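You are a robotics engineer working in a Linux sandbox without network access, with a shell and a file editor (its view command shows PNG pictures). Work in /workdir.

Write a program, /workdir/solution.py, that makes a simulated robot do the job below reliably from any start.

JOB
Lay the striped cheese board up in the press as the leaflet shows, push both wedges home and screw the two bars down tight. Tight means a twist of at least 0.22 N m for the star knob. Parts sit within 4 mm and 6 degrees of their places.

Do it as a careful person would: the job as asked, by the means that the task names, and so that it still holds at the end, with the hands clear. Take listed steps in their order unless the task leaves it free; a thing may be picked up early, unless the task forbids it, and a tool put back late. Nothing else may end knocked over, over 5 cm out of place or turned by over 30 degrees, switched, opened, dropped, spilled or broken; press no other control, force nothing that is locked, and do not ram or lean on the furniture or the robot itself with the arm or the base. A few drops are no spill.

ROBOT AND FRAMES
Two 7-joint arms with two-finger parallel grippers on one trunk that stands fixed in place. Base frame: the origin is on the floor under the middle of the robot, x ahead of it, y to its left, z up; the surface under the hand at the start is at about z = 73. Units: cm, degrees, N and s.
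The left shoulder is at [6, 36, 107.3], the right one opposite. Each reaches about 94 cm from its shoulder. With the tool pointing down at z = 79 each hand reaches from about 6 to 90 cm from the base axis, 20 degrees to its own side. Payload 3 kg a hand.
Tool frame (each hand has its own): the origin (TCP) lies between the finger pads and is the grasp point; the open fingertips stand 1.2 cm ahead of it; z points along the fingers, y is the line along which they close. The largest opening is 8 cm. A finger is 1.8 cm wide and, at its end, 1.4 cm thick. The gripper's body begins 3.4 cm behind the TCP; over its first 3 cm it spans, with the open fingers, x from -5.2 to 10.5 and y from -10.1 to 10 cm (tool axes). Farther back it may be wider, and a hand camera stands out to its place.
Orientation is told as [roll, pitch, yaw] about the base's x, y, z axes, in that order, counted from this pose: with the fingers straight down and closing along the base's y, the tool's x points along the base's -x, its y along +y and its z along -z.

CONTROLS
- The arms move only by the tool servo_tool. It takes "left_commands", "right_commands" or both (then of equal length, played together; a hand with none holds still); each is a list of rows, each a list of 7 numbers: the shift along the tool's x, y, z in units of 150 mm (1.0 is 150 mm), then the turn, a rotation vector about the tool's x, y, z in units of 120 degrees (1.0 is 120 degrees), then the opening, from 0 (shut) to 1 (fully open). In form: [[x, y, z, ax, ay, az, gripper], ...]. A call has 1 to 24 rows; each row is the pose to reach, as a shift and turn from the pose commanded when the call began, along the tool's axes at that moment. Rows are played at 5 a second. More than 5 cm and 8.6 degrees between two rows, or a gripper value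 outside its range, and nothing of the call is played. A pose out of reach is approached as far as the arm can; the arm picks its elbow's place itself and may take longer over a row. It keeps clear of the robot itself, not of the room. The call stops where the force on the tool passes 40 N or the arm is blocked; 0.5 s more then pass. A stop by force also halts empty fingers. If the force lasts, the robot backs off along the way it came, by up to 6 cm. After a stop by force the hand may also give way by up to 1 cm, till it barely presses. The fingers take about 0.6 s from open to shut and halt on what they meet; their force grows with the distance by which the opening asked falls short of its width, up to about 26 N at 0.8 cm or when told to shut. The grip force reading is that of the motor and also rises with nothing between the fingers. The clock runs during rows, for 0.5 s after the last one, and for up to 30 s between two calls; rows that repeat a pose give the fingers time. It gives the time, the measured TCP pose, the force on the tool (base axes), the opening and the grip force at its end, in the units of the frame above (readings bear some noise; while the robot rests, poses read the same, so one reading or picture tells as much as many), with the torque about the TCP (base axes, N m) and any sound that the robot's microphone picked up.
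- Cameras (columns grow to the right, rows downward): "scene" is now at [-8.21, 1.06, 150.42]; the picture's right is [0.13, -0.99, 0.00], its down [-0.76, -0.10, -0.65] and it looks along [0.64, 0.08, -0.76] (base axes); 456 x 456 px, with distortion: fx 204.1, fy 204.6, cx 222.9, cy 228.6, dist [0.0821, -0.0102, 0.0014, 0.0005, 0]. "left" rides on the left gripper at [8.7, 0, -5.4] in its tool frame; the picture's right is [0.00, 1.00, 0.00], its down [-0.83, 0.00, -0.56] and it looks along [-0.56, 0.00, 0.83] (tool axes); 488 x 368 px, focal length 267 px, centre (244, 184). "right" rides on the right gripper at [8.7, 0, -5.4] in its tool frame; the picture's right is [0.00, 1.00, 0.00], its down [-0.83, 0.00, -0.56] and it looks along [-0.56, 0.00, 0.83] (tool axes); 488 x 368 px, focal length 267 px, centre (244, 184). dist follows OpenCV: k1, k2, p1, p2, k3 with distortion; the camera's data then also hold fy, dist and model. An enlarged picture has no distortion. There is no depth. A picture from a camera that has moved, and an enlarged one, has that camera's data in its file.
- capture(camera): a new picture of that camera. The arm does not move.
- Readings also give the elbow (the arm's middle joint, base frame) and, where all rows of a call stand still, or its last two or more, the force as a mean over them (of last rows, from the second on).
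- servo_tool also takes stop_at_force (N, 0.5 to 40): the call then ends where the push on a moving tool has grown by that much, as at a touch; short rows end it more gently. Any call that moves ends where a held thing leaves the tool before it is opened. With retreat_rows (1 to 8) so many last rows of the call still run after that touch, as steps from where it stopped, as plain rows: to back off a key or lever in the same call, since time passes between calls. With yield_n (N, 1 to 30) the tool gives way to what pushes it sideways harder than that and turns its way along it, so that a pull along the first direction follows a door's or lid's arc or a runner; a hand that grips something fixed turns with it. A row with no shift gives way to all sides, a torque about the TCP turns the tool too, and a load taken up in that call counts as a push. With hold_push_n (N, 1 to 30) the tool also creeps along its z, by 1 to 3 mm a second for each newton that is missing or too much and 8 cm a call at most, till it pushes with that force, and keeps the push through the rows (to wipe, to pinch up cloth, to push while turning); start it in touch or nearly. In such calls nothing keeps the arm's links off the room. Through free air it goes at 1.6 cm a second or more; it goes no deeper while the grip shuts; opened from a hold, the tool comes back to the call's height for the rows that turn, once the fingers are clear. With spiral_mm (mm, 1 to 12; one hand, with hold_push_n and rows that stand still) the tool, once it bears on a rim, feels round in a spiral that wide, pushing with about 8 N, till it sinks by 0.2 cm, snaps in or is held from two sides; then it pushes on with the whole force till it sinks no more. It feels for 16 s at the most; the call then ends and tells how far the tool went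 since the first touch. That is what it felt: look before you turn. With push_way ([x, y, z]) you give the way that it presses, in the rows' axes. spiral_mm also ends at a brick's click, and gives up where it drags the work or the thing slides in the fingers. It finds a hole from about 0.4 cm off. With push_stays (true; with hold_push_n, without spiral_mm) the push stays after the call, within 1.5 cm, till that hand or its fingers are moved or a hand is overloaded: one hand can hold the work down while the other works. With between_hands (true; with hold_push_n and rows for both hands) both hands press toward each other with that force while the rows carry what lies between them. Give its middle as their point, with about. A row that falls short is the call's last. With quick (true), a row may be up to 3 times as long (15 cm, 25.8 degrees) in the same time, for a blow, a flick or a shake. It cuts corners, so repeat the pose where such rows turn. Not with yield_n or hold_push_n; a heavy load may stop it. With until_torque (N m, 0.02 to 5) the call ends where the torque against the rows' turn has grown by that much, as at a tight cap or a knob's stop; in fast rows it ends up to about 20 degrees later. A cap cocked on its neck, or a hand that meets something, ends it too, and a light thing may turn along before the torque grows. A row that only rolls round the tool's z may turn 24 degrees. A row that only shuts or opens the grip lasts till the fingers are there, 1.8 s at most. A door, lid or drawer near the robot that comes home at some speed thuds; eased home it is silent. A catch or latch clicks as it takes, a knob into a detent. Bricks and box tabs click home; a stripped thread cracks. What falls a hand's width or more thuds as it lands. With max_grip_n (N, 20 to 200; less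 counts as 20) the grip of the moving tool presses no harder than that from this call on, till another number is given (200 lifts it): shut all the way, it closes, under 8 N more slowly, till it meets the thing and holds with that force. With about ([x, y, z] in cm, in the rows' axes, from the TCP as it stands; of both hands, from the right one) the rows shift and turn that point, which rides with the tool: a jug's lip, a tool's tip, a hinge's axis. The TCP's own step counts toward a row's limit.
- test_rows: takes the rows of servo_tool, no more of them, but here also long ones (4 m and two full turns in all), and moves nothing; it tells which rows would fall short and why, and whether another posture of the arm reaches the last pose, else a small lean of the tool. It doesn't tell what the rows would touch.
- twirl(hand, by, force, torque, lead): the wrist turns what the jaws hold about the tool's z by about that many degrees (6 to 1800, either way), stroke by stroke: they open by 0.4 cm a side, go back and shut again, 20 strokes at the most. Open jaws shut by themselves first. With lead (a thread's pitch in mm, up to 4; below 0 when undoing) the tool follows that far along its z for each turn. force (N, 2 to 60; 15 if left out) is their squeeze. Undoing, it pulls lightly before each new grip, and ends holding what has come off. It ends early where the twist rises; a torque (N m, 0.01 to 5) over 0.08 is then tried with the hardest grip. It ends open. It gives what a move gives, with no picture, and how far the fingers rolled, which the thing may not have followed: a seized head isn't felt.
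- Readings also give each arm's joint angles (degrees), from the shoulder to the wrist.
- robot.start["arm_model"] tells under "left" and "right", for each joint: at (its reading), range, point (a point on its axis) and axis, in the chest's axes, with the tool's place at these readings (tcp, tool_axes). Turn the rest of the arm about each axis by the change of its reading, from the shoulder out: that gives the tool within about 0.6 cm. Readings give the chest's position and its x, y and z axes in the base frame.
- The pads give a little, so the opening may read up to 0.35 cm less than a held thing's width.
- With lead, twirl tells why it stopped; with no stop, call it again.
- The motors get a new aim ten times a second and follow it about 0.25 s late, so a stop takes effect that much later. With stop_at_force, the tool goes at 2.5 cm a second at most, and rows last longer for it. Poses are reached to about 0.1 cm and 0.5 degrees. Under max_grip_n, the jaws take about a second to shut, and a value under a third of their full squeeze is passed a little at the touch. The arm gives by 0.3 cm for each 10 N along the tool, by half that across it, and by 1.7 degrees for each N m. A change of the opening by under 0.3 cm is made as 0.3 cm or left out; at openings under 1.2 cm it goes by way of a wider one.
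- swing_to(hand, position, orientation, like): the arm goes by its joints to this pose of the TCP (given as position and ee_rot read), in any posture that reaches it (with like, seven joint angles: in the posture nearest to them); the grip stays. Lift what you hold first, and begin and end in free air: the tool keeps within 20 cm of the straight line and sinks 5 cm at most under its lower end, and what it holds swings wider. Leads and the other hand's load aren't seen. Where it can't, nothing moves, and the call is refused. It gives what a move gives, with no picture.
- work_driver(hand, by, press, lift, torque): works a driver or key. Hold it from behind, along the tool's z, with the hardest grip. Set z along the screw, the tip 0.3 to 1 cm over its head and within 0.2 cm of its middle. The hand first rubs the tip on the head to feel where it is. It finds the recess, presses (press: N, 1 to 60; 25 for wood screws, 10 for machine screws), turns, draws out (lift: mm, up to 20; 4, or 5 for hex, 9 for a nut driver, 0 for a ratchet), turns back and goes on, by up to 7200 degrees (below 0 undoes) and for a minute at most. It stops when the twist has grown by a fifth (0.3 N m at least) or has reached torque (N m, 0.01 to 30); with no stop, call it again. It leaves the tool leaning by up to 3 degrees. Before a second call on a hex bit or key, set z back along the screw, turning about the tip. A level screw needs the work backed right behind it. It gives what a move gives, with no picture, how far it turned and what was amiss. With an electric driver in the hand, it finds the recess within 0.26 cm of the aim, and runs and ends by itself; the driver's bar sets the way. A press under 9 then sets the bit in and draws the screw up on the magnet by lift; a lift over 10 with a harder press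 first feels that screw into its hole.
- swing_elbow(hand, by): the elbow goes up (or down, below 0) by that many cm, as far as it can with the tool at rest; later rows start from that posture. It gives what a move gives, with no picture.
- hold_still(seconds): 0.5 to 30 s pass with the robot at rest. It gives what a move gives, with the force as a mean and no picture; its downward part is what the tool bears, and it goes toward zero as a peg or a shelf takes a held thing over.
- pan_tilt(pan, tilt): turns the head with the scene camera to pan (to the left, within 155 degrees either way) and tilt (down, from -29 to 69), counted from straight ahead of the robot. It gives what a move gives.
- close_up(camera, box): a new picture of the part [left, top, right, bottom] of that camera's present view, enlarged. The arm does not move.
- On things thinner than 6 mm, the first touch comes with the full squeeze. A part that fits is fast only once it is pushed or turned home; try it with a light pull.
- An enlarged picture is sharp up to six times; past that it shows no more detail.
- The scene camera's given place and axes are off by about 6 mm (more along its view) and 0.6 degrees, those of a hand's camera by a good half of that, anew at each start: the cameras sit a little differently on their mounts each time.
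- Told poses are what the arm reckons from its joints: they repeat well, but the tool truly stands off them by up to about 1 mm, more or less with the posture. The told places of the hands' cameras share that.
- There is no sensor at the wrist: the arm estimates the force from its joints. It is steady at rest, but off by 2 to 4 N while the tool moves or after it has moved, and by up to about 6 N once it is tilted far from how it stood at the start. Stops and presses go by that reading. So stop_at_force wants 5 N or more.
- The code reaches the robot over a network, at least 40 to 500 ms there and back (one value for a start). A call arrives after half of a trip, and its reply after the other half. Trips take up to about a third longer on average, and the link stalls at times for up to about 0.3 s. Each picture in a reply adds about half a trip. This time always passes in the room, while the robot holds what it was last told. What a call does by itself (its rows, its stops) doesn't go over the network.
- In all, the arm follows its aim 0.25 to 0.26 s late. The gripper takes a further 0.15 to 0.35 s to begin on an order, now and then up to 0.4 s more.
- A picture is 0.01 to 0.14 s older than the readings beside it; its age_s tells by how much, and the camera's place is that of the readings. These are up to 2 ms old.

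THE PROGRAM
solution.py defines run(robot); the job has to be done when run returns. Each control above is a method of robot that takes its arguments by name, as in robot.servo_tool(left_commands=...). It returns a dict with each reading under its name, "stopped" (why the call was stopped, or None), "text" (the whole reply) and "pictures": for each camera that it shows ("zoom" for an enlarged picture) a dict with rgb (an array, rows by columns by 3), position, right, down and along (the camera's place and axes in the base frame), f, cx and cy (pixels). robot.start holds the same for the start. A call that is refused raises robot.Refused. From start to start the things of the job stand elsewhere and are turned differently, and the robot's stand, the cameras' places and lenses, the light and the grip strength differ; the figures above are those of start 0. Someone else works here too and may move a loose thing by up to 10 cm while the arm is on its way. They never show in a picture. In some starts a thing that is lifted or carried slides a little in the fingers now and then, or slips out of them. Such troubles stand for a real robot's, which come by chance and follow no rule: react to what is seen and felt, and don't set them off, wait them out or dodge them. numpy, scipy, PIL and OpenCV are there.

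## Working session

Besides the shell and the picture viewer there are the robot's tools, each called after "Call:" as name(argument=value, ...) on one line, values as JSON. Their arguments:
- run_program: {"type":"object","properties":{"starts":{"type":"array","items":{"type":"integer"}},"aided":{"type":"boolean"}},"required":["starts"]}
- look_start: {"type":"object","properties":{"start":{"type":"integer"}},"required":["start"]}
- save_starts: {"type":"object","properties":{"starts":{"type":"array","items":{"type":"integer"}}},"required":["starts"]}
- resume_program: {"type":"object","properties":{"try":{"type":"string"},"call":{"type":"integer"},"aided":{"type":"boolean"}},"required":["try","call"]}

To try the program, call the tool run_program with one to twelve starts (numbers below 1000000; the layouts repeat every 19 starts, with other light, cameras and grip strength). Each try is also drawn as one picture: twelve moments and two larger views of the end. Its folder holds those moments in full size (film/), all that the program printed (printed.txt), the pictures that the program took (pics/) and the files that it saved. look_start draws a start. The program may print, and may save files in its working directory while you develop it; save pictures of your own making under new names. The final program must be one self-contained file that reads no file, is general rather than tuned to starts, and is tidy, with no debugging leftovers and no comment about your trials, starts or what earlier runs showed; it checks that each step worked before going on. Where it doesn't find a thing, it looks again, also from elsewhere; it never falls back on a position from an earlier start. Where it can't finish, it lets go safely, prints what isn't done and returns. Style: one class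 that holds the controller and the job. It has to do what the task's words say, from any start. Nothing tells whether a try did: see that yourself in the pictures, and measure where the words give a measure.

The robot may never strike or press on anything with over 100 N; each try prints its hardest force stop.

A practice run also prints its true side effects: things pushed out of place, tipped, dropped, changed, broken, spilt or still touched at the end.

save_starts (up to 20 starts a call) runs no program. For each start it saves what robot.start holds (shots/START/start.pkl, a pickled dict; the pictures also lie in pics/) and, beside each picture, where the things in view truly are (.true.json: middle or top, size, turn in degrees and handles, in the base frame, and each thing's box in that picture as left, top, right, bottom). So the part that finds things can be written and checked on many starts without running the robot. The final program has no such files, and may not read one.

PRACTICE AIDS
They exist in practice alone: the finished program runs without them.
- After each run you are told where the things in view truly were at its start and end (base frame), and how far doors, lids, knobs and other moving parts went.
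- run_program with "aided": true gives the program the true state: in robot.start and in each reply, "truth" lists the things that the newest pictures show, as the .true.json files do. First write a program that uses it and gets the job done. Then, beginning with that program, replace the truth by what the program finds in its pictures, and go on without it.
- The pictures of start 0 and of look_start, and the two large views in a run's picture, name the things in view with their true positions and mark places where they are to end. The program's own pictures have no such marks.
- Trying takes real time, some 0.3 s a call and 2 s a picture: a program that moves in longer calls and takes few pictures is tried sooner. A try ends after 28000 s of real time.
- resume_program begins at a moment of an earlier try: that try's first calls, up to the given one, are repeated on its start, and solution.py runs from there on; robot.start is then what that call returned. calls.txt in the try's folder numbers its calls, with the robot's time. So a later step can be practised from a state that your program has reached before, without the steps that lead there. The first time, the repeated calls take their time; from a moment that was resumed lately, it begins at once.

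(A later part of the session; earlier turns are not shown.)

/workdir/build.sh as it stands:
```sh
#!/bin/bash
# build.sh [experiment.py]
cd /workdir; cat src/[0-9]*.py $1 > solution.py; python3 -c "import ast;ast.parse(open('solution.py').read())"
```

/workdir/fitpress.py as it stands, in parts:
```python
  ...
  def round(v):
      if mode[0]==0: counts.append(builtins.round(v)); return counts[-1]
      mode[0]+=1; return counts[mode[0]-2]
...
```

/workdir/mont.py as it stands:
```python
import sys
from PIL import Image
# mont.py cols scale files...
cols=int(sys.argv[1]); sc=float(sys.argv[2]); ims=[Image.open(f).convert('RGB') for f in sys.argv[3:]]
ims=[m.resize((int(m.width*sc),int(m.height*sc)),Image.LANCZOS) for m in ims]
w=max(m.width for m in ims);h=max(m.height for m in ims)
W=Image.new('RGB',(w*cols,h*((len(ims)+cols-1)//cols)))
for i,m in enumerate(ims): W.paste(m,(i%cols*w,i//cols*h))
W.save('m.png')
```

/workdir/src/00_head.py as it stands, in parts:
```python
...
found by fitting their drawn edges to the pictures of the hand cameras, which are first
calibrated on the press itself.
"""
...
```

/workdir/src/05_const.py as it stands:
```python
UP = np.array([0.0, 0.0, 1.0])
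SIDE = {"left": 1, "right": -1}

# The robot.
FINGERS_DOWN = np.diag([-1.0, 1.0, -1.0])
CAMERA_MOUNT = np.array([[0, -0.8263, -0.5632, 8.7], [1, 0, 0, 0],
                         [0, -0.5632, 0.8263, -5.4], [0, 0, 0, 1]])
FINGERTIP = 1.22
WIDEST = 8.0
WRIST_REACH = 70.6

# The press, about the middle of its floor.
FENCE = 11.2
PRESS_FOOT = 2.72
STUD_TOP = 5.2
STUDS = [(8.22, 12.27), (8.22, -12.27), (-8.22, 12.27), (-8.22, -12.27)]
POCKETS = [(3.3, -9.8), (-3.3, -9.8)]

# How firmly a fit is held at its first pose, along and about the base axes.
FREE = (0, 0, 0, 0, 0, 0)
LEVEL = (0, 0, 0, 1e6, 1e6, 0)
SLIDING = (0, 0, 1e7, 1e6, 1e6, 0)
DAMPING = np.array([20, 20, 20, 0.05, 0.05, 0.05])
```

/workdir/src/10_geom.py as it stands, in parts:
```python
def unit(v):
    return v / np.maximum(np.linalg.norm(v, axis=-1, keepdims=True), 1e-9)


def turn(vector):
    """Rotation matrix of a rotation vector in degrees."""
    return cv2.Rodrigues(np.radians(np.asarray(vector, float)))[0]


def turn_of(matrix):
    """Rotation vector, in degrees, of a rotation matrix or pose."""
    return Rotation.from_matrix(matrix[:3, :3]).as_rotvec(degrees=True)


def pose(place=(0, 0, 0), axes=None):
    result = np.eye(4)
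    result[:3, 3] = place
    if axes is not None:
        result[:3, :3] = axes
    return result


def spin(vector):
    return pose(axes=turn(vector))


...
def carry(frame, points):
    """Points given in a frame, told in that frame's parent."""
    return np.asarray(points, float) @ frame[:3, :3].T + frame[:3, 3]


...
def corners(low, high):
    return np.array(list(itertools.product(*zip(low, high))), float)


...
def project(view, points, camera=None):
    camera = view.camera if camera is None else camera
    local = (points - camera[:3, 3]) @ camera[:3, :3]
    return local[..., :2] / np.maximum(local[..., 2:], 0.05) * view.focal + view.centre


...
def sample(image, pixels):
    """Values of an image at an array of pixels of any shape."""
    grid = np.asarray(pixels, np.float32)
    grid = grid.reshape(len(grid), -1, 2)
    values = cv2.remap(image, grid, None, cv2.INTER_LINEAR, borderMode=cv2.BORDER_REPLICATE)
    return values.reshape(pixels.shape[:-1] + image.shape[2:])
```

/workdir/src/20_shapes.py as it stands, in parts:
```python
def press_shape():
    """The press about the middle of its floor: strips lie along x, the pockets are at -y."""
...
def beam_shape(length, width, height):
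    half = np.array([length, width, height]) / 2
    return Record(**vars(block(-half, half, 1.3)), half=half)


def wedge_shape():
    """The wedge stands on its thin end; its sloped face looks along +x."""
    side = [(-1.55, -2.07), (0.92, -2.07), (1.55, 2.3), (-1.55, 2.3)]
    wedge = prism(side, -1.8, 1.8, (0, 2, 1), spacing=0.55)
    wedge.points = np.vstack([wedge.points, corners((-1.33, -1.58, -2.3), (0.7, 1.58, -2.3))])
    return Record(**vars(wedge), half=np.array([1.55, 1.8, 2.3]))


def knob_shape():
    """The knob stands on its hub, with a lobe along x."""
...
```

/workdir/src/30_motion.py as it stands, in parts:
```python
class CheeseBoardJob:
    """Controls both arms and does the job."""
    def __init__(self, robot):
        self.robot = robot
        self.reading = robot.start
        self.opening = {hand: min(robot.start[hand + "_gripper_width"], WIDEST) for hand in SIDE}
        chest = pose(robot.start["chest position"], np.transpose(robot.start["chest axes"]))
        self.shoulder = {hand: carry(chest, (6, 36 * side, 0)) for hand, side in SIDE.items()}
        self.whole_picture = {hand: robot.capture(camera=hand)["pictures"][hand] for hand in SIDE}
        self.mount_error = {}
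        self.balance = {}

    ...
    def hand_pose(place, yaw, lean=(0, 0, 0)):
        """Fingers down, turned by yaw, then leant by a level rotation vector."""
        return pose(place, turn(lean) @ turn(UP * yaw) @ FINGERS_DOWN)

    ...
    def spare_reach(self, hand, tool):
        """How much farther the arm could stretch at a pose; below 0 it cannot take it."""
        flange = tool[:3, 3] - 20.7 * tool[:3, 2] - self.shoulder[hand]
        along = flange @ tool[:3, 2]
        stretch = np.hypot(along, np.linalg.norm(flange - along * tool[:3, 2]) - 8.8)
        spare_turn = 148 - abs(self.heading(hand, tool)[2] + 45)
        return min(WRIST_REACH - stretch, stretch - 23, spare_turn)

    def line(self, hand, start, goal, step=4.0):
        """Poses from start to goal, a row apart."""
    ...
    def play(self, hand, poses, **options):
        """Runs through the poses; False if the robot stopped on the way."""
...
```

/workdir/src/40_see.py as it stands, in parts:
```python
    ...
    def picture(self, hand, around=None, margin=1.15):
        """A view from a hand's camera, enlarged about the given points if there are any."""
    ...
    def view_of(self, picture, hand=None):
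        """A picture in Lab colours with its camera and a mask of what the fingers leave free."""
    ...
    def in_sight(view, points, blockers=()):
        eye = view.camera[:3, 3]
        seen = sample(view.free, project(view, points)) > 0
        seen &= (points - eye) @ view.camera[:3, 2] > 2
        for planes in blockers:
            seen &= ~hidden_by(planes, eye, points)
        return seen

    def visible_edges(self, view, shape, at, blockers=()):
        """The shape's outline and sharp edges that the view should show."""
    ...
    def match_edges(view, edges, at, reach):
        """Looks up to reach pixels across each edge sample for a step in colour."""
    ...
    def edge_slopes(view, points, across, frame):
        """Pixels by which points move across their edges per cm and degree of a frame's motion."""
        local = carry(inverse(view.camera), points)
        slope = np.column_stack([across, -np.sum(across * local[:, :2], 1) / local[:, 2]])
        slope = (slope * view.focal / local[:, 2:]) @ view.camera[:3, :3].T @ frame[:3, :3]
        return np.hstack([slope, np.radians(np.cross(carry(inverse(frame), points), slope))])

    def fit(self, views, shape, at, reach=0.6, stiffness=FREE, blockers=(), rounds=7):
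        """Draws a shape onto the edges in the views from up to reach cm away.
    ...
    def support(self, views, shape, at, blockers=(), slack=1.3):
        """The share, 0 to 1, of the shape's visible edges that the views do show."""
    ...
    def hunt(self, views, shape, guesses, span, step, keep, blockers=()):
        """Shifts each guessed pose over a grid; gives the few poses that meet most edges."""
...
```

Call:
resume_program(try="007_start3", call=304)

```text
start 3: the program ran to its end; ended at 1041 s after 111 calls; force stops 0; side effects: none; picture: runs/010_start3/film.png
truly, at the start (base frame, cm): brown hardwood strip middle [68.5, 18.8, 75.3], turned -91.0 degrees; cream hardwood strip middle [44.2, -16.6, 74.1], turned -4.0 degrees; red hardwood strip middle [69.1, 28.0, 75.3], turned -90.0 degrees; cream hardwood strip middle [68.5, 23.4, 75.3], turned -91.0 degrees; orange hardwood strip middle [68.8, -16.4, 75.3], turned -89.0 degrees; brown hardwood strip middle [69.1, -30.2, 75.3], turned -90.0 degrees; orange hardwood strip middle [68.5, 37.2, 75.3], turned -91.0 degrees; cream hardwood strip middle [68.8, -21.0, 75.3], turned -89.0 degrees; red hardwood strip middle [69.1, -34.8, 75.3], turned -90.0 degrees; cream hardwood strip middle [68.5, 41.8, 75.3], turned -91.0 degrees; brown hardwood strip middle [68.8, 32.6, 75.3], turned -89.0 degrees; oak wedge middle [81.1, -25.3, 76.5], turned 112.0 degrees; oak wedge middle [84.0, -38.4, 76.5], turned -79.0 degrees; clamping bar middle [53.0, 31.2, 75.4], turned -90.0 degrees; clamping bar middle [53.0, -28.8, 75.4], turned -90.0 degrees; star knob middle [93.7, 40.3, 75.3], turned -53.0 degrees
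truly, at the end (base frame, cm): brown hardwood strip middle [66.3, 11.2, 78.0], turned -90.0 degrees; cream hardwood strip middle [66.3, -4.2, 78.0], turned -90.0 degrees; red hardwood strip middle [66.1, 8.0, 78.0], turned -90.0 degrees; cream hardwood strip middle [66.2, 9.4, 78.0], turned -90.0 degrees; orange hardwood strip middle [66.3, 0.4, 78.0], turned -90.0 degrees; brown hardwood strip middle [66.3, -6.0, 78.0], turned -90.0 degrees; orange hardwood strip middle [66.3, 4.8, 78.0], turned -90.0 degrees; cream hardwood strip middle [66.3, -1.4, 78.0], turned -90.0 degrees; red hardwood strip middle [66.3, -2.8, 78.0], turned -90.0 degrees; cream hardwood strip middle [66.3, 6.6, 78.0], turned -90.0 degrees; brown hardwood strip middle [66.3, 2.6, 78.0], turned -90.0 degrees; oak wedge middle [69.5, -8.7, 79.2], turned -90.0 degrees; oak wedge middle [62.9, -8.7, 79.2], turned -89.0 degrees; clamping bar middle [57.9, 1.2, 80.3], turned -90.0 degrees; clamping bar middle [74.4, 1.2, 80.3], turned -90.0 degrees; star knob middle [93.7, 40.3, 75.3], turned -53.0 degrees
.11] 5.4  {'fingers rolled': 720.0, 'strokes': 6}
None
twirl 828.4 [58.07, 13.34, 83.66] -28.1 [0.8, 2.5, 0.8] [-0.25, 0.05, 0.26] 5.37 the twist at the wrist rose to the torque asked for {'fingers rolled': 409.0, 'strokes': 6}
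the twist at the wrist rose to the torque asked for
regrip 830.8 [58.07, 13.34, 83.66] -28.2 [0.8, 2.4, 0.9] [-0.22, 0.04, 0.21] 3.45  {}
until 0.15 832.1 [58.07, 13.34, 83.66] -29.3 [0.5, 1.8, 1.6] [-0.07, -0.02, 0.15] 3.45 stopped in row 3 (left hand): the torque grew by the amount asked; the commanded pose is n {}
until 0.25 833.5 [58.07, 13.34, 83.66] -31.1 [0.8, 1.3, 1.0] [-0.07, 0.04, 0.16] 3.45 stopped in row 3 (left hand): the torque grew by the amount asked; the commanded pose is n {}
until 0.35 836.4 [58.08, 13.34, 83.66] -38.0 [0.7, 1.8, 0.8] [-0.06, -0.09, 0.18] 3.45 stopped in row 6 (left hand): the torque grew by the amount asked; the commanded pose is n {}
knob [89.69 31.82 75.52] [ 0.   -0.    8.66] 0.34623626365007226
at 855.6 [89.76, 31.79, 76.14] 8.3 [1.2, 2.5, 1.6] [-0.11, 0.17, 0.16] 4.95  {}
knob 857.4 [89.74, 31.78, 76.11] 8.3 [1.2, 1.9, 1.4] [-0.04, 0.17, 0.19] 3.48  {}
knob 872.4 [69.97, 31.74, 76.29] 8.6 [0.9, 1.4, -0.6] [-0.04, 0.08, 0.17] 3.48  {}
down 884.6 [58.15, -11.05, 84.19] -90.0 [0.9, 0.8, 1.9] [-0.15, 0.03, 0.21] 3.48 stopped in row 7 (left hand): the force on the tool changed by as much as was asked; the c {}
twirl 937.7 [58.15, -11.1, 83.81] -90.5 [0.0, 1.9, -0.2] [-0.11, 0.01, 0.21] 5.43  {'fingers rolled': 720.0, 'strokes': 6}
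None
twirl 993.8 [58.15, -11.11, 83.46] -90.4 [0.1, 1.7, 0.2] [-0.13, 0.02, 0.21] 5.4  {'fingers rolled': 720.0, 'strokes': 6}
None
twirl 1026.4 [58.1, -11.09, 83.38] 173.9 [0.9, 0.7, 1.8] [0.01, 0.07, 0.25] 5.43 the twist at the wrist rose to the torque asked for {'fingers rolled': 317.0, 'strokes': 4}
the twist at the wrist rose to the torque asked for
regrip 1028.8 [58.1, -11.08, 83.37] 173.9 [0.1, 1.0, 3.1] [0.56, 0.02, 0.27] 3.48  {}
until 0.15 1029.9 [58.1, -11.08, 83.37] 173.8 [0.5, 1.6, 3.3] [0.53, 0.02, 0.28] 3.48 stopped in row 2 (left hand): the torque grew by the amount asked; the commanded pose is n {}
until 0.25 1031.2 [58.11, -11.08, 83.36] 173.3 [1.7, 0.3, 3.1] [0.52, 0.12, 0.11] 3.48 stopped in row 3 (left hand): the torque grew by the amount asked; the commanded pose is n {}
until 0.35 1032.4 [58.13, -11.09, 83.36] 172.9 [0.5, 3.2, 3.2] [0.0, 0.01, 0.22] 3.48 stopped in row 3 (left hand): the torque grew by the amount asked; the commanded pose is n {}
```

```bash
cd /workdir; tail -n +7 runs/010*/printed.txt | head -c 2000;  python3 mont.py 4 .8 $(ls runs/010*/pics/*_{zoom,left}.png | tail -10| sed '2d;7d')
```

```text
knob [86.26 43.34 75.65] [-0.   -0.   37.23] 0.3491565713502593
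at 639.0 [86.34, 43.29, 77.22] -22.3 [1.2, 1.7, 1.8] [-0.02, 0.16, -0.1] 4.95 stopped in row 6 (left hand): the force on the tool changed by as much as was asked; the c {}
knob 640.9 [86.26, 43.4, 77.27] -22.9 [2.0, 1.1, 3.4] [-0.09, 0.08, 0.1] 3.42  {}
knob 658.3 [70.0, 43.29, 76.24] -22.7 [-0.9, 1.5, 1.0] [-0.05, -0.17, 0.17] 3.48  {}
down 669.3 [58.11, 13.64, 84.15] -90.1 [1.2, 2.4, 1.2] [-0.14, 0.02, 0.25] 3.48 stopped in row 6 (left hand): the force on the tool changed by as much as was asked; the c {}
twirl 722.4 [58.11, 13.39, 83.94] -89.9 [1.8, -0.3, 0.6] [0.19, 0.2, 0.12] 5.4  {'fingers rolled': 720.0, 'strokes': 6}
None
twirl 778.1 [58.09, 13.38, 83.76] -90.2 [0.7, -0.1, 1.4] [0.11, 0.0, 0.11] 5.4  {'fingers rolled': 720.0, 'strokes': 6}
None
twirl 828.4 [58.07, 13.34, 83.66] -28.1 [0.8, 2.5, 0.8] [-0.25, 0.05, 0.26] 5.37 the twist at the wrist rose to the torque asked for {'fingers rolled': 409.0, 'strokes': 6}
the twist at the wrist rose to the torque asked for
regrip 830.8 [58.07, 13.34, 83.66] -28.2 [0.8, 2.4, 0.9] [-0.22, 0.04, 0.21] 3.45  {}
until 0.15 832.1 [58.07, 13.34, 83.66] -29.3 [0.5, 1.8, 1.6] [-0.07, -0.02, 0.15] 3.45 stopped in row 3 (left hand): the torque grew by the amount asked; the commanded pose is n {}
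until 0.25 833.5 [58.07, 13.34, 83.66] -31.1 [0.8, 1.3, 1.0] [-0.07, 0.04, 0.16] 3.45 stopped in row 3 (left hand): the torque grew by the amount asked; the commanded pose is n {}
until 0.35 836.4 [58.08, 13.34, 83.66] -38.0 [0.7, 1.8, 0.8] [-0.06, -0.09, 0.18] 3.45 stopped in row 6 (left hand): the torque grew by the amount asked; the commanded pose is n {}
knob [89.69 31.82 75.52] [ 0.   -0.    8.66] 0.34623626365007226
at 855.6 [89.76, 31.79, 76.14] 8.3 [1.2, 2.5, 1.6] [-0.11, 0.17, 0.16] 4.95  {}
knob 857.4 [89.74, 31.78, 76.11] 8.3 [1.2, 1.9, 1.4] [-0.04, 0.17, 0.19] 3.48  {}
knob 872.4 [69.97, 31.74, 76.29] 8.6 [0.9, 1.4, -0.6] [-0.04, 0.08, 0.17] 3.48  {}
down 884.6
```

View /workdir/m.png

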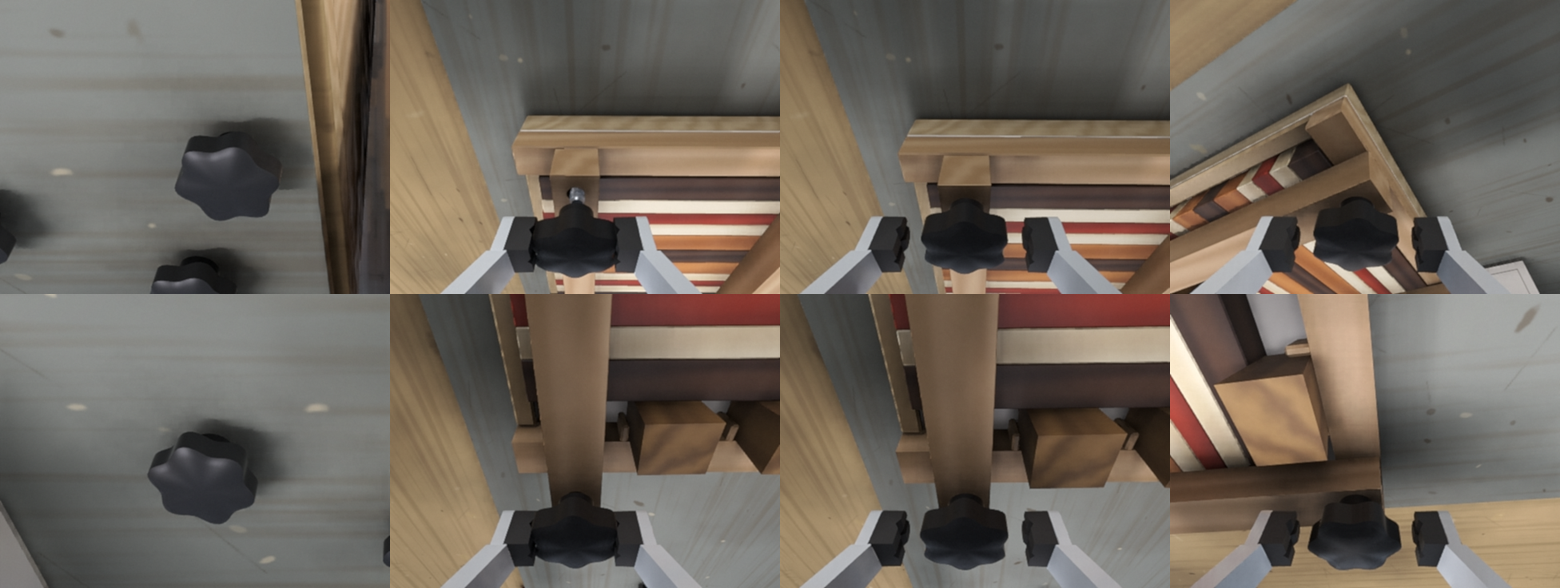

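```bash
cd /workdir
cat >> src/30_motion.py <<'E'

    def rest(self, hand, goal):
        """Goes to a pose in free air and waits for the picture to stand still."""
        return self.play(hand, self.line(hand, self.tool(hand), goal) + [goal])

    def within_reach(self, hand, tool):
        """The pose, drawn toward the shoulder as far as it has to be."""
        inward = pose(unit((self.shoulder[hand] - tool[:3, 3]) * (1, 1, 0)))
        for _ in range(40):
            if self.spare_reach(hand, tool) > 1:
                break
            tool = inward @ tool
        return tool

    def park(self, hand):
        self.rest(hand, self.hand_pose((40, 50 * SIDE[hand], OVERHEAD), 0))
E
cat >> src/05_const.py <<'E'
BENCH = 73.0
OVERHEAD = BENCH + 31
E
cat >> src/20_shapes.py <<'E'

PRESS = press_shape()
WIDE, NARROW, BAR = beam_shape(22, 2.2, 2.2), beam_shape(22, 1.4, 2.2), beam_shape(27.2, 2.6, 2.4)
WEDGE, KNOB = wedge_shape(), knob_shape()
SHAPES = {"brown": WIDE, "orange": WIDE, "cream": NARROW, "red": NARROW,
          "bar": BAR, "wedge": WEDGE, "knob": KNOB}

E
cat > src/45_press.py <<'E'

    # ---------------------------------------------------------------- the press and the cameras

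    @staticmethod
    def level_grid(low, high, cell, height):
        x, y = np.meshgrid(np.arange(low[0], high[0], cell), np.arange(low[1], high[1], cell),
                           indexing="ij")
        return np.dstack([x, y, np.full_like(x, height, float)])

    def spot_press(self):
        """Finds the press roughly, as a white square in a wooden frame, with the head camera."""
        for pan in (None, 0, 25, -25):
            if pan is not None:
                self.reading = self.robot.pan_tilt(pan=pan, tilt=46)
            whole = self.view_of(self.robot.capture(camera="scene")["pictures"]["scene"])
            area = corners((40, -42, BENCH), (100, 42, BENCH)) @ turn(UP * (pan or 0)).T
            pixels = np.clip(project(whole, area), 0, whole.free.shape[::-1])
            box = np.r_[pixels.min(0), pixels.max(0)].astype(int).tolist()
            view = self.view_of(self.robot.close_up(camera="scene", box=box)["pictures"]["zoom"])
            grid = self.level_grid((20, -70), (110, 70), 1.0, BENCH + 4)
            lab = sample(view.lab, project(view, grid))
            white = lab[..., 0] - 2 * lab[..., 2]
            frame = [np.roll(cv2.blur(white, size), shift, axis)
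                     for axis, size in ((0, (19, 1)), (1, (1, 19))) for shift in (-12, 12)]
            score = cv2.blur(white, (17, 17)) - np.max(frame, 0)
            middle = grid[np.unravel_index(score.argmax(), score.shape)]
            guesses = [pose(middle, turn(UP * yaw)) for yaw in range(0, 360, 4)]
            found = [self.fit([view], PRESS, at, 0.8, SLIDING)
                     for at in self.hunt([view], PRESS, guesses, (3, 3, 0), 0.5, 6)]
            best = max(found, key=lambda at: self.support([view], PRESS, at))
            if score.max() > 10 and self.support([view], PRESS, best) > 0.35:
                return best
        raise RuntimeError("the press is nowhere to be seen")

    def calibrate(self, hand):
        """Looks at the press from all round to learn how this hand's camera sits on its mount."""
        views = []
        for yaw, pitch, distance in ((180, 22, 31), (135, 0, 32), (90, -15, 29), (90, 12, 27),
                                     (45, 0, 30), (0, 12, 30), (0, -20, 31), (-40, 0, 32)):
            tool = self.hand_pose((0, 0, 0), -yaw * SIDE[hand]) @ spin((0, pitch, 0))
            tool[:3, 3] = self.press[:3, 3] - tool[:3, :3] @ (
                CAMERA_MOUNT[:3, 3] + distance * np.array([-0.42, 0, 0.91]))
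            self.rest(hand, self.within_reach(hand, tool))
            views.append(self.picture(hand))
        self.solve_mount(hand, views)
        paper = carry(self.press, self.level_grid((-8, -8), (8, 8), 1.0, 0).reshape(-1, 3))
        colours = np.vstack([sample(view.rgb, project(view, paper))[self.in_sight(view, paper)]
                             for view in views])
        white = np.median(colours[colours.max(1) <= np.median(colours.max(1))], 0)
        self.balance[hand] = white.mean() / white

    def solve_mount(self, hand, views):
        """Fits the camera's error and the press: first to each view's own find, then to edges."""
        turned = [self.press @ spin(UP * yaw) for yaw in (0, 90, 180, 270)]
        guess = self.hunt(views, PRESS, turned, (2, 2, 1.5), 0.5, 1)[0]
        finds = []
        for view in views:
            near = [guess @ spin(UP * yaw) for yaw in (-2, 0, 2)]
            at = self.hunt([view], PRESS, near, (1.6, 1.6, 0.6), 0.2, 1)[0]
            finds.append(self.fit([view], PRESS, at, 0.3))
        press, error = guess, pose()
        for reach in (0, 0, 0, 0, 0, 3, 3, 2.5, 2, 2, 2, 2):
            normal, pull = np.diag(np.r_[DAMPING, DAMPING + LEVEL]), np.zeros(12)
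            for view, find in zip(views, finds):
                edges = self.visible_edges(view, PRESS, press)
                found = self.match_edges(view, edges, press, reach or 2)
                points = carry(press, edges[:, 0])
                if not reach:
                    seen = project(view, carry(find, edges[:, 0]), view.told)
                    found.offset = np.sum((seen - project(view, points)) * found.across, 1)
                    found.strength = 1
                weight = found.strength / (1 + (found.offset / (reach / 3 or 2)) ** 2)
                slopes = np.hstack([-self.edge_slopes(view, points, found.across, view.camera),
                                    self.edge_slopes(view, points, found.across, press)])
                normal += slopes.T @ (slopes * weight[:, None])
                pull += slopes.T @ (weight * found.offset)
            step = np.linalg.solve(normal, pull)
            error = error @ pose(step[:3], turn(step[3:6]))
            press = press @ pose(step[6:9], turn(UP * step[11]))
            for view in views:
                view.camera = view.told @ error
            if reach == 2.5:
                press = max((press, press @ spin(UP * 180)),
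                            key=lambda at: self.support(views, PRESS, at))
        quality = self.support(views, PRESS, press)
        self.log("calibrated", hand, press[:3, 3], turn_of(press)[2], error[:3, 3], turn_of(error), quality)  # DEV
        if quality < 0.4:
            raise RuntimeError(f"the {hand} camera does not make out the press")
        self.press, self.mount_error[hand] = press, error
E
cat > src/50_survey.py <<'E'

    # ---------------------------------------------------------------- the survey

    def overfly(self, hand):
        """Pictures of this hand's half of the bench from above."""
        views = []
        for row, (ahead, pitch) in enumerate(((12, 0), (-4, 6), (-22, 14))):
            for aside in (7, 25, 43)[::-1 if row % 2 else 1]:
                place = self.press[:3, 3] + (ahead, aside * SIDE[hand], 0)
                tool = self.hand_pose((*place[:2], OVERHEAD), 0, (0, pitch, 0))
                self.rest(hand, self.within_reach(hand, tool))
                views.append(self.picture(hand))
        return views
E
cat > src/89_dev.py <<'E'

    def log(self, *what):  # DEV
        print("%.0f" % self.reading["t"], *[np.round(w, 2) if isinstance(w, (float, np.floating, np.ndarray)) else w for w in what], file=open("log.txt", "a"))  # DEV
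E
cat > e3.py <<'E'

np.set_printoptions(precision=2,suppress=True,linewidth=200)
def slim(v): return dict(rgb=(v.rgb*255).round().astype(np.uint8),told=v.told,camera=v.camera,focal=v.focal,centre=v.centre,free=v.free)
def run(robot):
    import pickle
    j=CheeseBoardJob(robot); V=[]
    for h in SIDE: j.park(h)
    j.press=j.spot_press(); j.log(j.press[:3,3],turn_of(j.press))
    for h in SIDE:
        j.calibrate(h); V+=[(h,slim(v)) for v in j.overfly(h)]; j.park(h)
    pickle.dump(dict(V=V,press=j.press,balance=j.balance,mount=j.mount_error),open('survey.pkl','wb'))
E
./build.sh e3.py
```

```text
(no output)
```

Call:
run_program(starts=[0,2,13], aided=true)

```text
start 0: the program ran to its end; ended at 105 s after 78 calls; force stops 0; side effects: none; picture: runs/011_start0/film.png
truly, at the start (base frame, cm): brown hardwood strip middle [68.5, 23.8, 75.3], turned -91.0 degrees; cream hardwood strip middle [68.8, -20.6, 75.3], turned -89.0 degrees; red hardwood strip middle [69.1, 33.0, 75.3], turned -90.0 degrees; cream hardwood strip middle [45.5, 40.1, 74.7], turned -164.0 degrees; orange hardwood strip middle [68.8, -11.4, 75.3], turned -89.0 degrees; brown hardwood strip middle [69.1, -25.2, 75.3], turned -90.0 degrees; orange hardwood strip middle [68.5, 42.2, 75.3], turned -91.0 degrees; cream hardwood strip middle [43.4, -17.0, 74.1], turned -179.0 degrees; red hardwood strip middle [69.1, -29.8, 75.3], turned -90.0 degrees; cream hardwood strip middle [68.5, 46.8, 75.3], turned -91.0 degrees; brown hardwood strip middle [68.8, 37.6, 75.3], turned -89.0 degrees; oak wedge middle [87.6, -32.1, 76.5], turned -4.0 degrees; oak wedge middle [84.3, -39.8, 76.2], turned 40.0 degrees; clamping bar middle [53.0, 36.2, 75.4], turned -90.0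 degrees; clamping bar middle [49.2, -23.3, 75.4], turned -93.0 degrees; star knob middle [87.6, 50.2, 75.3], turned -138.0 degrees
truly, at the end (base frame, cm): brown hardwood strip middle [68.5, 23.8, 75.3], turned -91.0 degrees; cream hardwood strip middle [68.8, -20.6, 75.3], turned -89.0 degrees; red hardwood strip middle [69.1, 33.0, 75.3], turned -90.0 degrees; cream hardwood strip middle [45.5, 40.1, 74.7], turned -164.0 degrees; orange hardwood strip middle [68.8, -11.4, 75.3], turned -89.0 degrees; brown hardwood strip middle [69.1, -25.2, 75.3], turned -90.0 degrees; orange hardwood strip middle [68.5, 42.2, 75.3], turned -91.0 degrees; cream hardwood strip middle [43.4, -17.0, 74.1], turned -179.0 degrees; red hardwood strip middle [69.1, -29.8, 75.3], turned -90.0 degrees; cream hardwood strip middle [68.5, 46.8, 75.3], turned -91.0 degrees; brown hardwood strip middle [68.8, 37.6, 75.3], turned -89.0 degrees; oak wedge middle [87.6, -32.1, 76.5], turned -4.0 degrees; oak wedge middle [84.3, -39.8, 76.2], turned 40.0 degrees; clamping bar middle [53.0, 36.2, 75.4], turned -90.0 degrees; clamping bar middle [49.2, -23.3, 75.4], turned -93.0 degrees; star knob middle [87.6, 50.2, 75.3], turned -138.0 degrees

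start 2: the program ran to its end; ended at 103 s after 78 calls; force stops 0; side effects: none; picture: runs/011_start2/film.png
truly, at the start (base frame, cm): brown hardwood strip middle [68.5, 13.8, 75.3], turned -91.0 degrees; cream hardwood strip middle [68.8, -30.6, 75.3], turned -89.0 degrees; red hardwood strip middle [44.8, 23.0, 74.8], turned -154.0 degrees; cream hardwood strip middle [68.5, 18.4, 75.3], turned -91.0 degrees; orange hardwood strip middle [46.2, -5.7, 74.9], turned -20.0 degrees; brown hardwood strip middle [69.1, -35.2, 75.3], turned -90.0 degrees; orange hardwood strip middle [68.5, 32.2, 75.3], turned -91.0 degrees; cream hardwood strip middle [68.8, -26.0, 75.3], turned -89.0 degrees; red hardwood strip middle [69.1, -39.8, 75.3], turned -90.0 degrees; cream hardwood strip middle [68.5, 36.8, 75.3], turned -91.0 degrees; brown hardwood strip middle [67.5, 24.7, 75.3], turned 77.0 degrees; oak wedge middle [78.7, -53.0, 74.2], turned -96.0 degrees; oak wedge middle [87.1, -42.7, 76.5], turned 108.0 degrees; clamping bar middle [53.0, 26.2, 75.4], turned -90.0 degrees; clamping bar middle [53.0, -33.8, 75.4], turned -90.0 degrees; star knob middle [83.0, 39.2, 75.3], turned 72.0 degrees
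truly, at the end (base frame, cm): brown hardwood strip middle [68.5, 13.8, 75.3], turned -91.0 degrees; cream hardwood strip middle [68.8, -30.6, 75.3], turned -89.0 degrees; red hardwood strip middle [44.8, 23.0, 74.8], turned -154.0 degrees; cream hardwood strip middle [68.5, 18.4, 75.3], turned -91.0 degrees; orange hardwood strip middle [46.2, -5.7, 74.9], turned -20.0 degrees; brown hardwood strip middle [69.1, -35.2, 75.3], turned -90.0 degrees; orange hardwood strip middle [68.5, 32.2, 75.3], turned -91.0 degrees; cream hardwood strip middle [68.8, -26.0, 75.3], turned -89.0 degrees; red hardwood strip middle [69.1, -39.8, 75.3], turned -90.0 degrees; cream hardwood strip middle [68.5, 36.8, 75.3], turned -91.0 degrees; brown hardwood strip middle [67.5, 24.7, 75.3], turned 77.0 degrees; oak wedge middle [78.7, -53.0, 74.2], turned -96.0 degrees; oak wedge middle [87.1, -42.7, 76.5], turned 108.0 degrees; clamping bar middle [53.0, 26.2, 75.4], turned -90.0 degrees; clamping bar middle [53.0, -33.8, 75.4], turned -90.0 degrees; star knob middle [83.0, 39.2, 75.3], turned 72.0 degrees

start 13: the program ran to its end; ended at 114 s after 78 calls; force stops 0; side effects: none; picture: runs/011_start13/film.png
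truly, at the start (base frame, cm): brown hardwood strip middle [63.1, 16.9, 75.3], turned -80.0 degrees; cream hardwood strip middle [68.8, -30.6, 75.3], turned -89.0 degrees; red hardwood strip middle [69.1, 23.0, 75.3], turned -90.0 degrees; cream hardwood strip middle [46.0, 18.3, 73.7], turned 89.0 degrees; orange hardwood strip middle [68.8, -21.4, 75.3], turned -89.0 degrees; brown hardwood strip middle [69.1, -35.2, 75.3], turned -90.0 degrees; orange hardwood strip middle [68.5, 32.2, 75.3], turned -91.0 degrees; cream hardwood strip middle [68.8, -26.0, 75.3], turned -89.0 degrees; red hardwood strip middle [69.1, -39.8, 75.3], turned -90.0 degrees; cream hardwood strip middle [68.5, 36.8, 75.3], turned -91.0 degrees; brown hardwood strip middle [70.3, 26.7, 75.3], turned 93.0 degrees; oak wedge middle [82.7, -44.7, 76.5], turned -102.0 degrees; oak wedge middle [86.1, -32.5, 76.5], turned -7.0 degrees; clamping bar middle [43.1, 12.5, 74.2], turned -89.0 degrees; clamping bar middle [46.0, -23.1, 74.2], turned 91.0 degrees; star knob middle [88.3, 39.5, 75.3], turned -57.0 degrees
truly, at the end (base frame, cm): brown hardwood strip middle [63.1, 16.9, 75.3], turned -80.0 degrees; cream hardwood strip middle [68.8, -30.6, 75.3], turned -89.0 degrees; red hardwood strip middle [69.1, 23.0, 75.3], turned -90.0 degrees; cream hardwood strip middle [46.0, 18.3, 73.7], turned 89.0 degrees; orange hardwood strip middle [68.8, -21.4, 75.3], turned -89.0 degrees; brown hardwood strip middle [69.1, -35.2, 75.3], turned -90.0 degrees; orange hardwood strip middle [68.5, 32.2, 75.3], turned -91.0 degrees; cream hardwood strip middle [68.8, -26.0, 75.3], turned -89.0 degrees; red hardwood strip middle [69.1, -39.8, 75.3], turned -90.0 degrees; cream hardwood strip middle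 [68.5, 36.8, 75.3], turned -91.0 degrees; brown hardwood strip middle [70.3, 26.7, 75.3], turned 93.0 degrees; oak wedge middle [82.7, -44.7, 76.5], turned -102.0 degrees; oak wedge middle [86.1, -32.5, 76.5], turned -7.0 degrees; clamping bar middle [43.1, 12.5, 74.2], turned -89.0 degrees; clamping bar middle [46.0, -23.1, 74.2], turned 91.0 degrees; star knob middle [88.3, 39.5, 75.3], turned -57.0 degrees
```

```bash
cd /workdir; ls runs/011*; cat runs/01[123]*/log.txt; df -h . | tail -1
```

```text
runs/011_start0:
calls.txt
film
film.png
log.txt
pics
printed.txt
solution.py
survey.pkl

runs/011_start13:
calls.txt
film
film.png
log.txt
pics
printed.txt
solution.py
survey.pkl

runs/011_start2:
calls.txt
film
film.png
log.txt
pics
printed.txt
solution.py
survey.pkl
6 [66.37  6.49 77.  ] [-0.  -0.   0.4]
31 calibrated left [66.33  6.27 76.96] 0.09 [0.24 0.   0.06] [-0.19 -0.09  0.12] 0.75
81 calibrated right [66.33  6.25 76.93] -0.28 [-0.23  0.06 -0.2 ] [-0.72  0.07  0.56] 0.75
6 [65.6  -3.39 77.  ] [-0.   -0.   -0.06]
34 calibrated left [66.32 -3.7  76.91] 0.0 [ 0.2   0.15 -0.25] [ 0.06 -0.01  0.15] 0.79
86 calibrated right [66.37 -3.78 76.99] 0.22 [-0.26  0.12 -0.31] [ 0.    0.02 -0.2 ] 0.78
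6 [67.74 -3.52 77.  ] [ 0.   -0.   -0.34]
32 calibrated left [66.3  -3.73 76.96] 0.18 [ 0.08  0.01 -0.14] [-0.21  0.44 -0.06] 0.79
79 calibrated right [66.26 -3.66 76.98] -0.03 [0.12 0.15 0.37] [-0.02  0.2   0.33] 0.8
/dev/vda        252G  1.5G   80G   2% /
```

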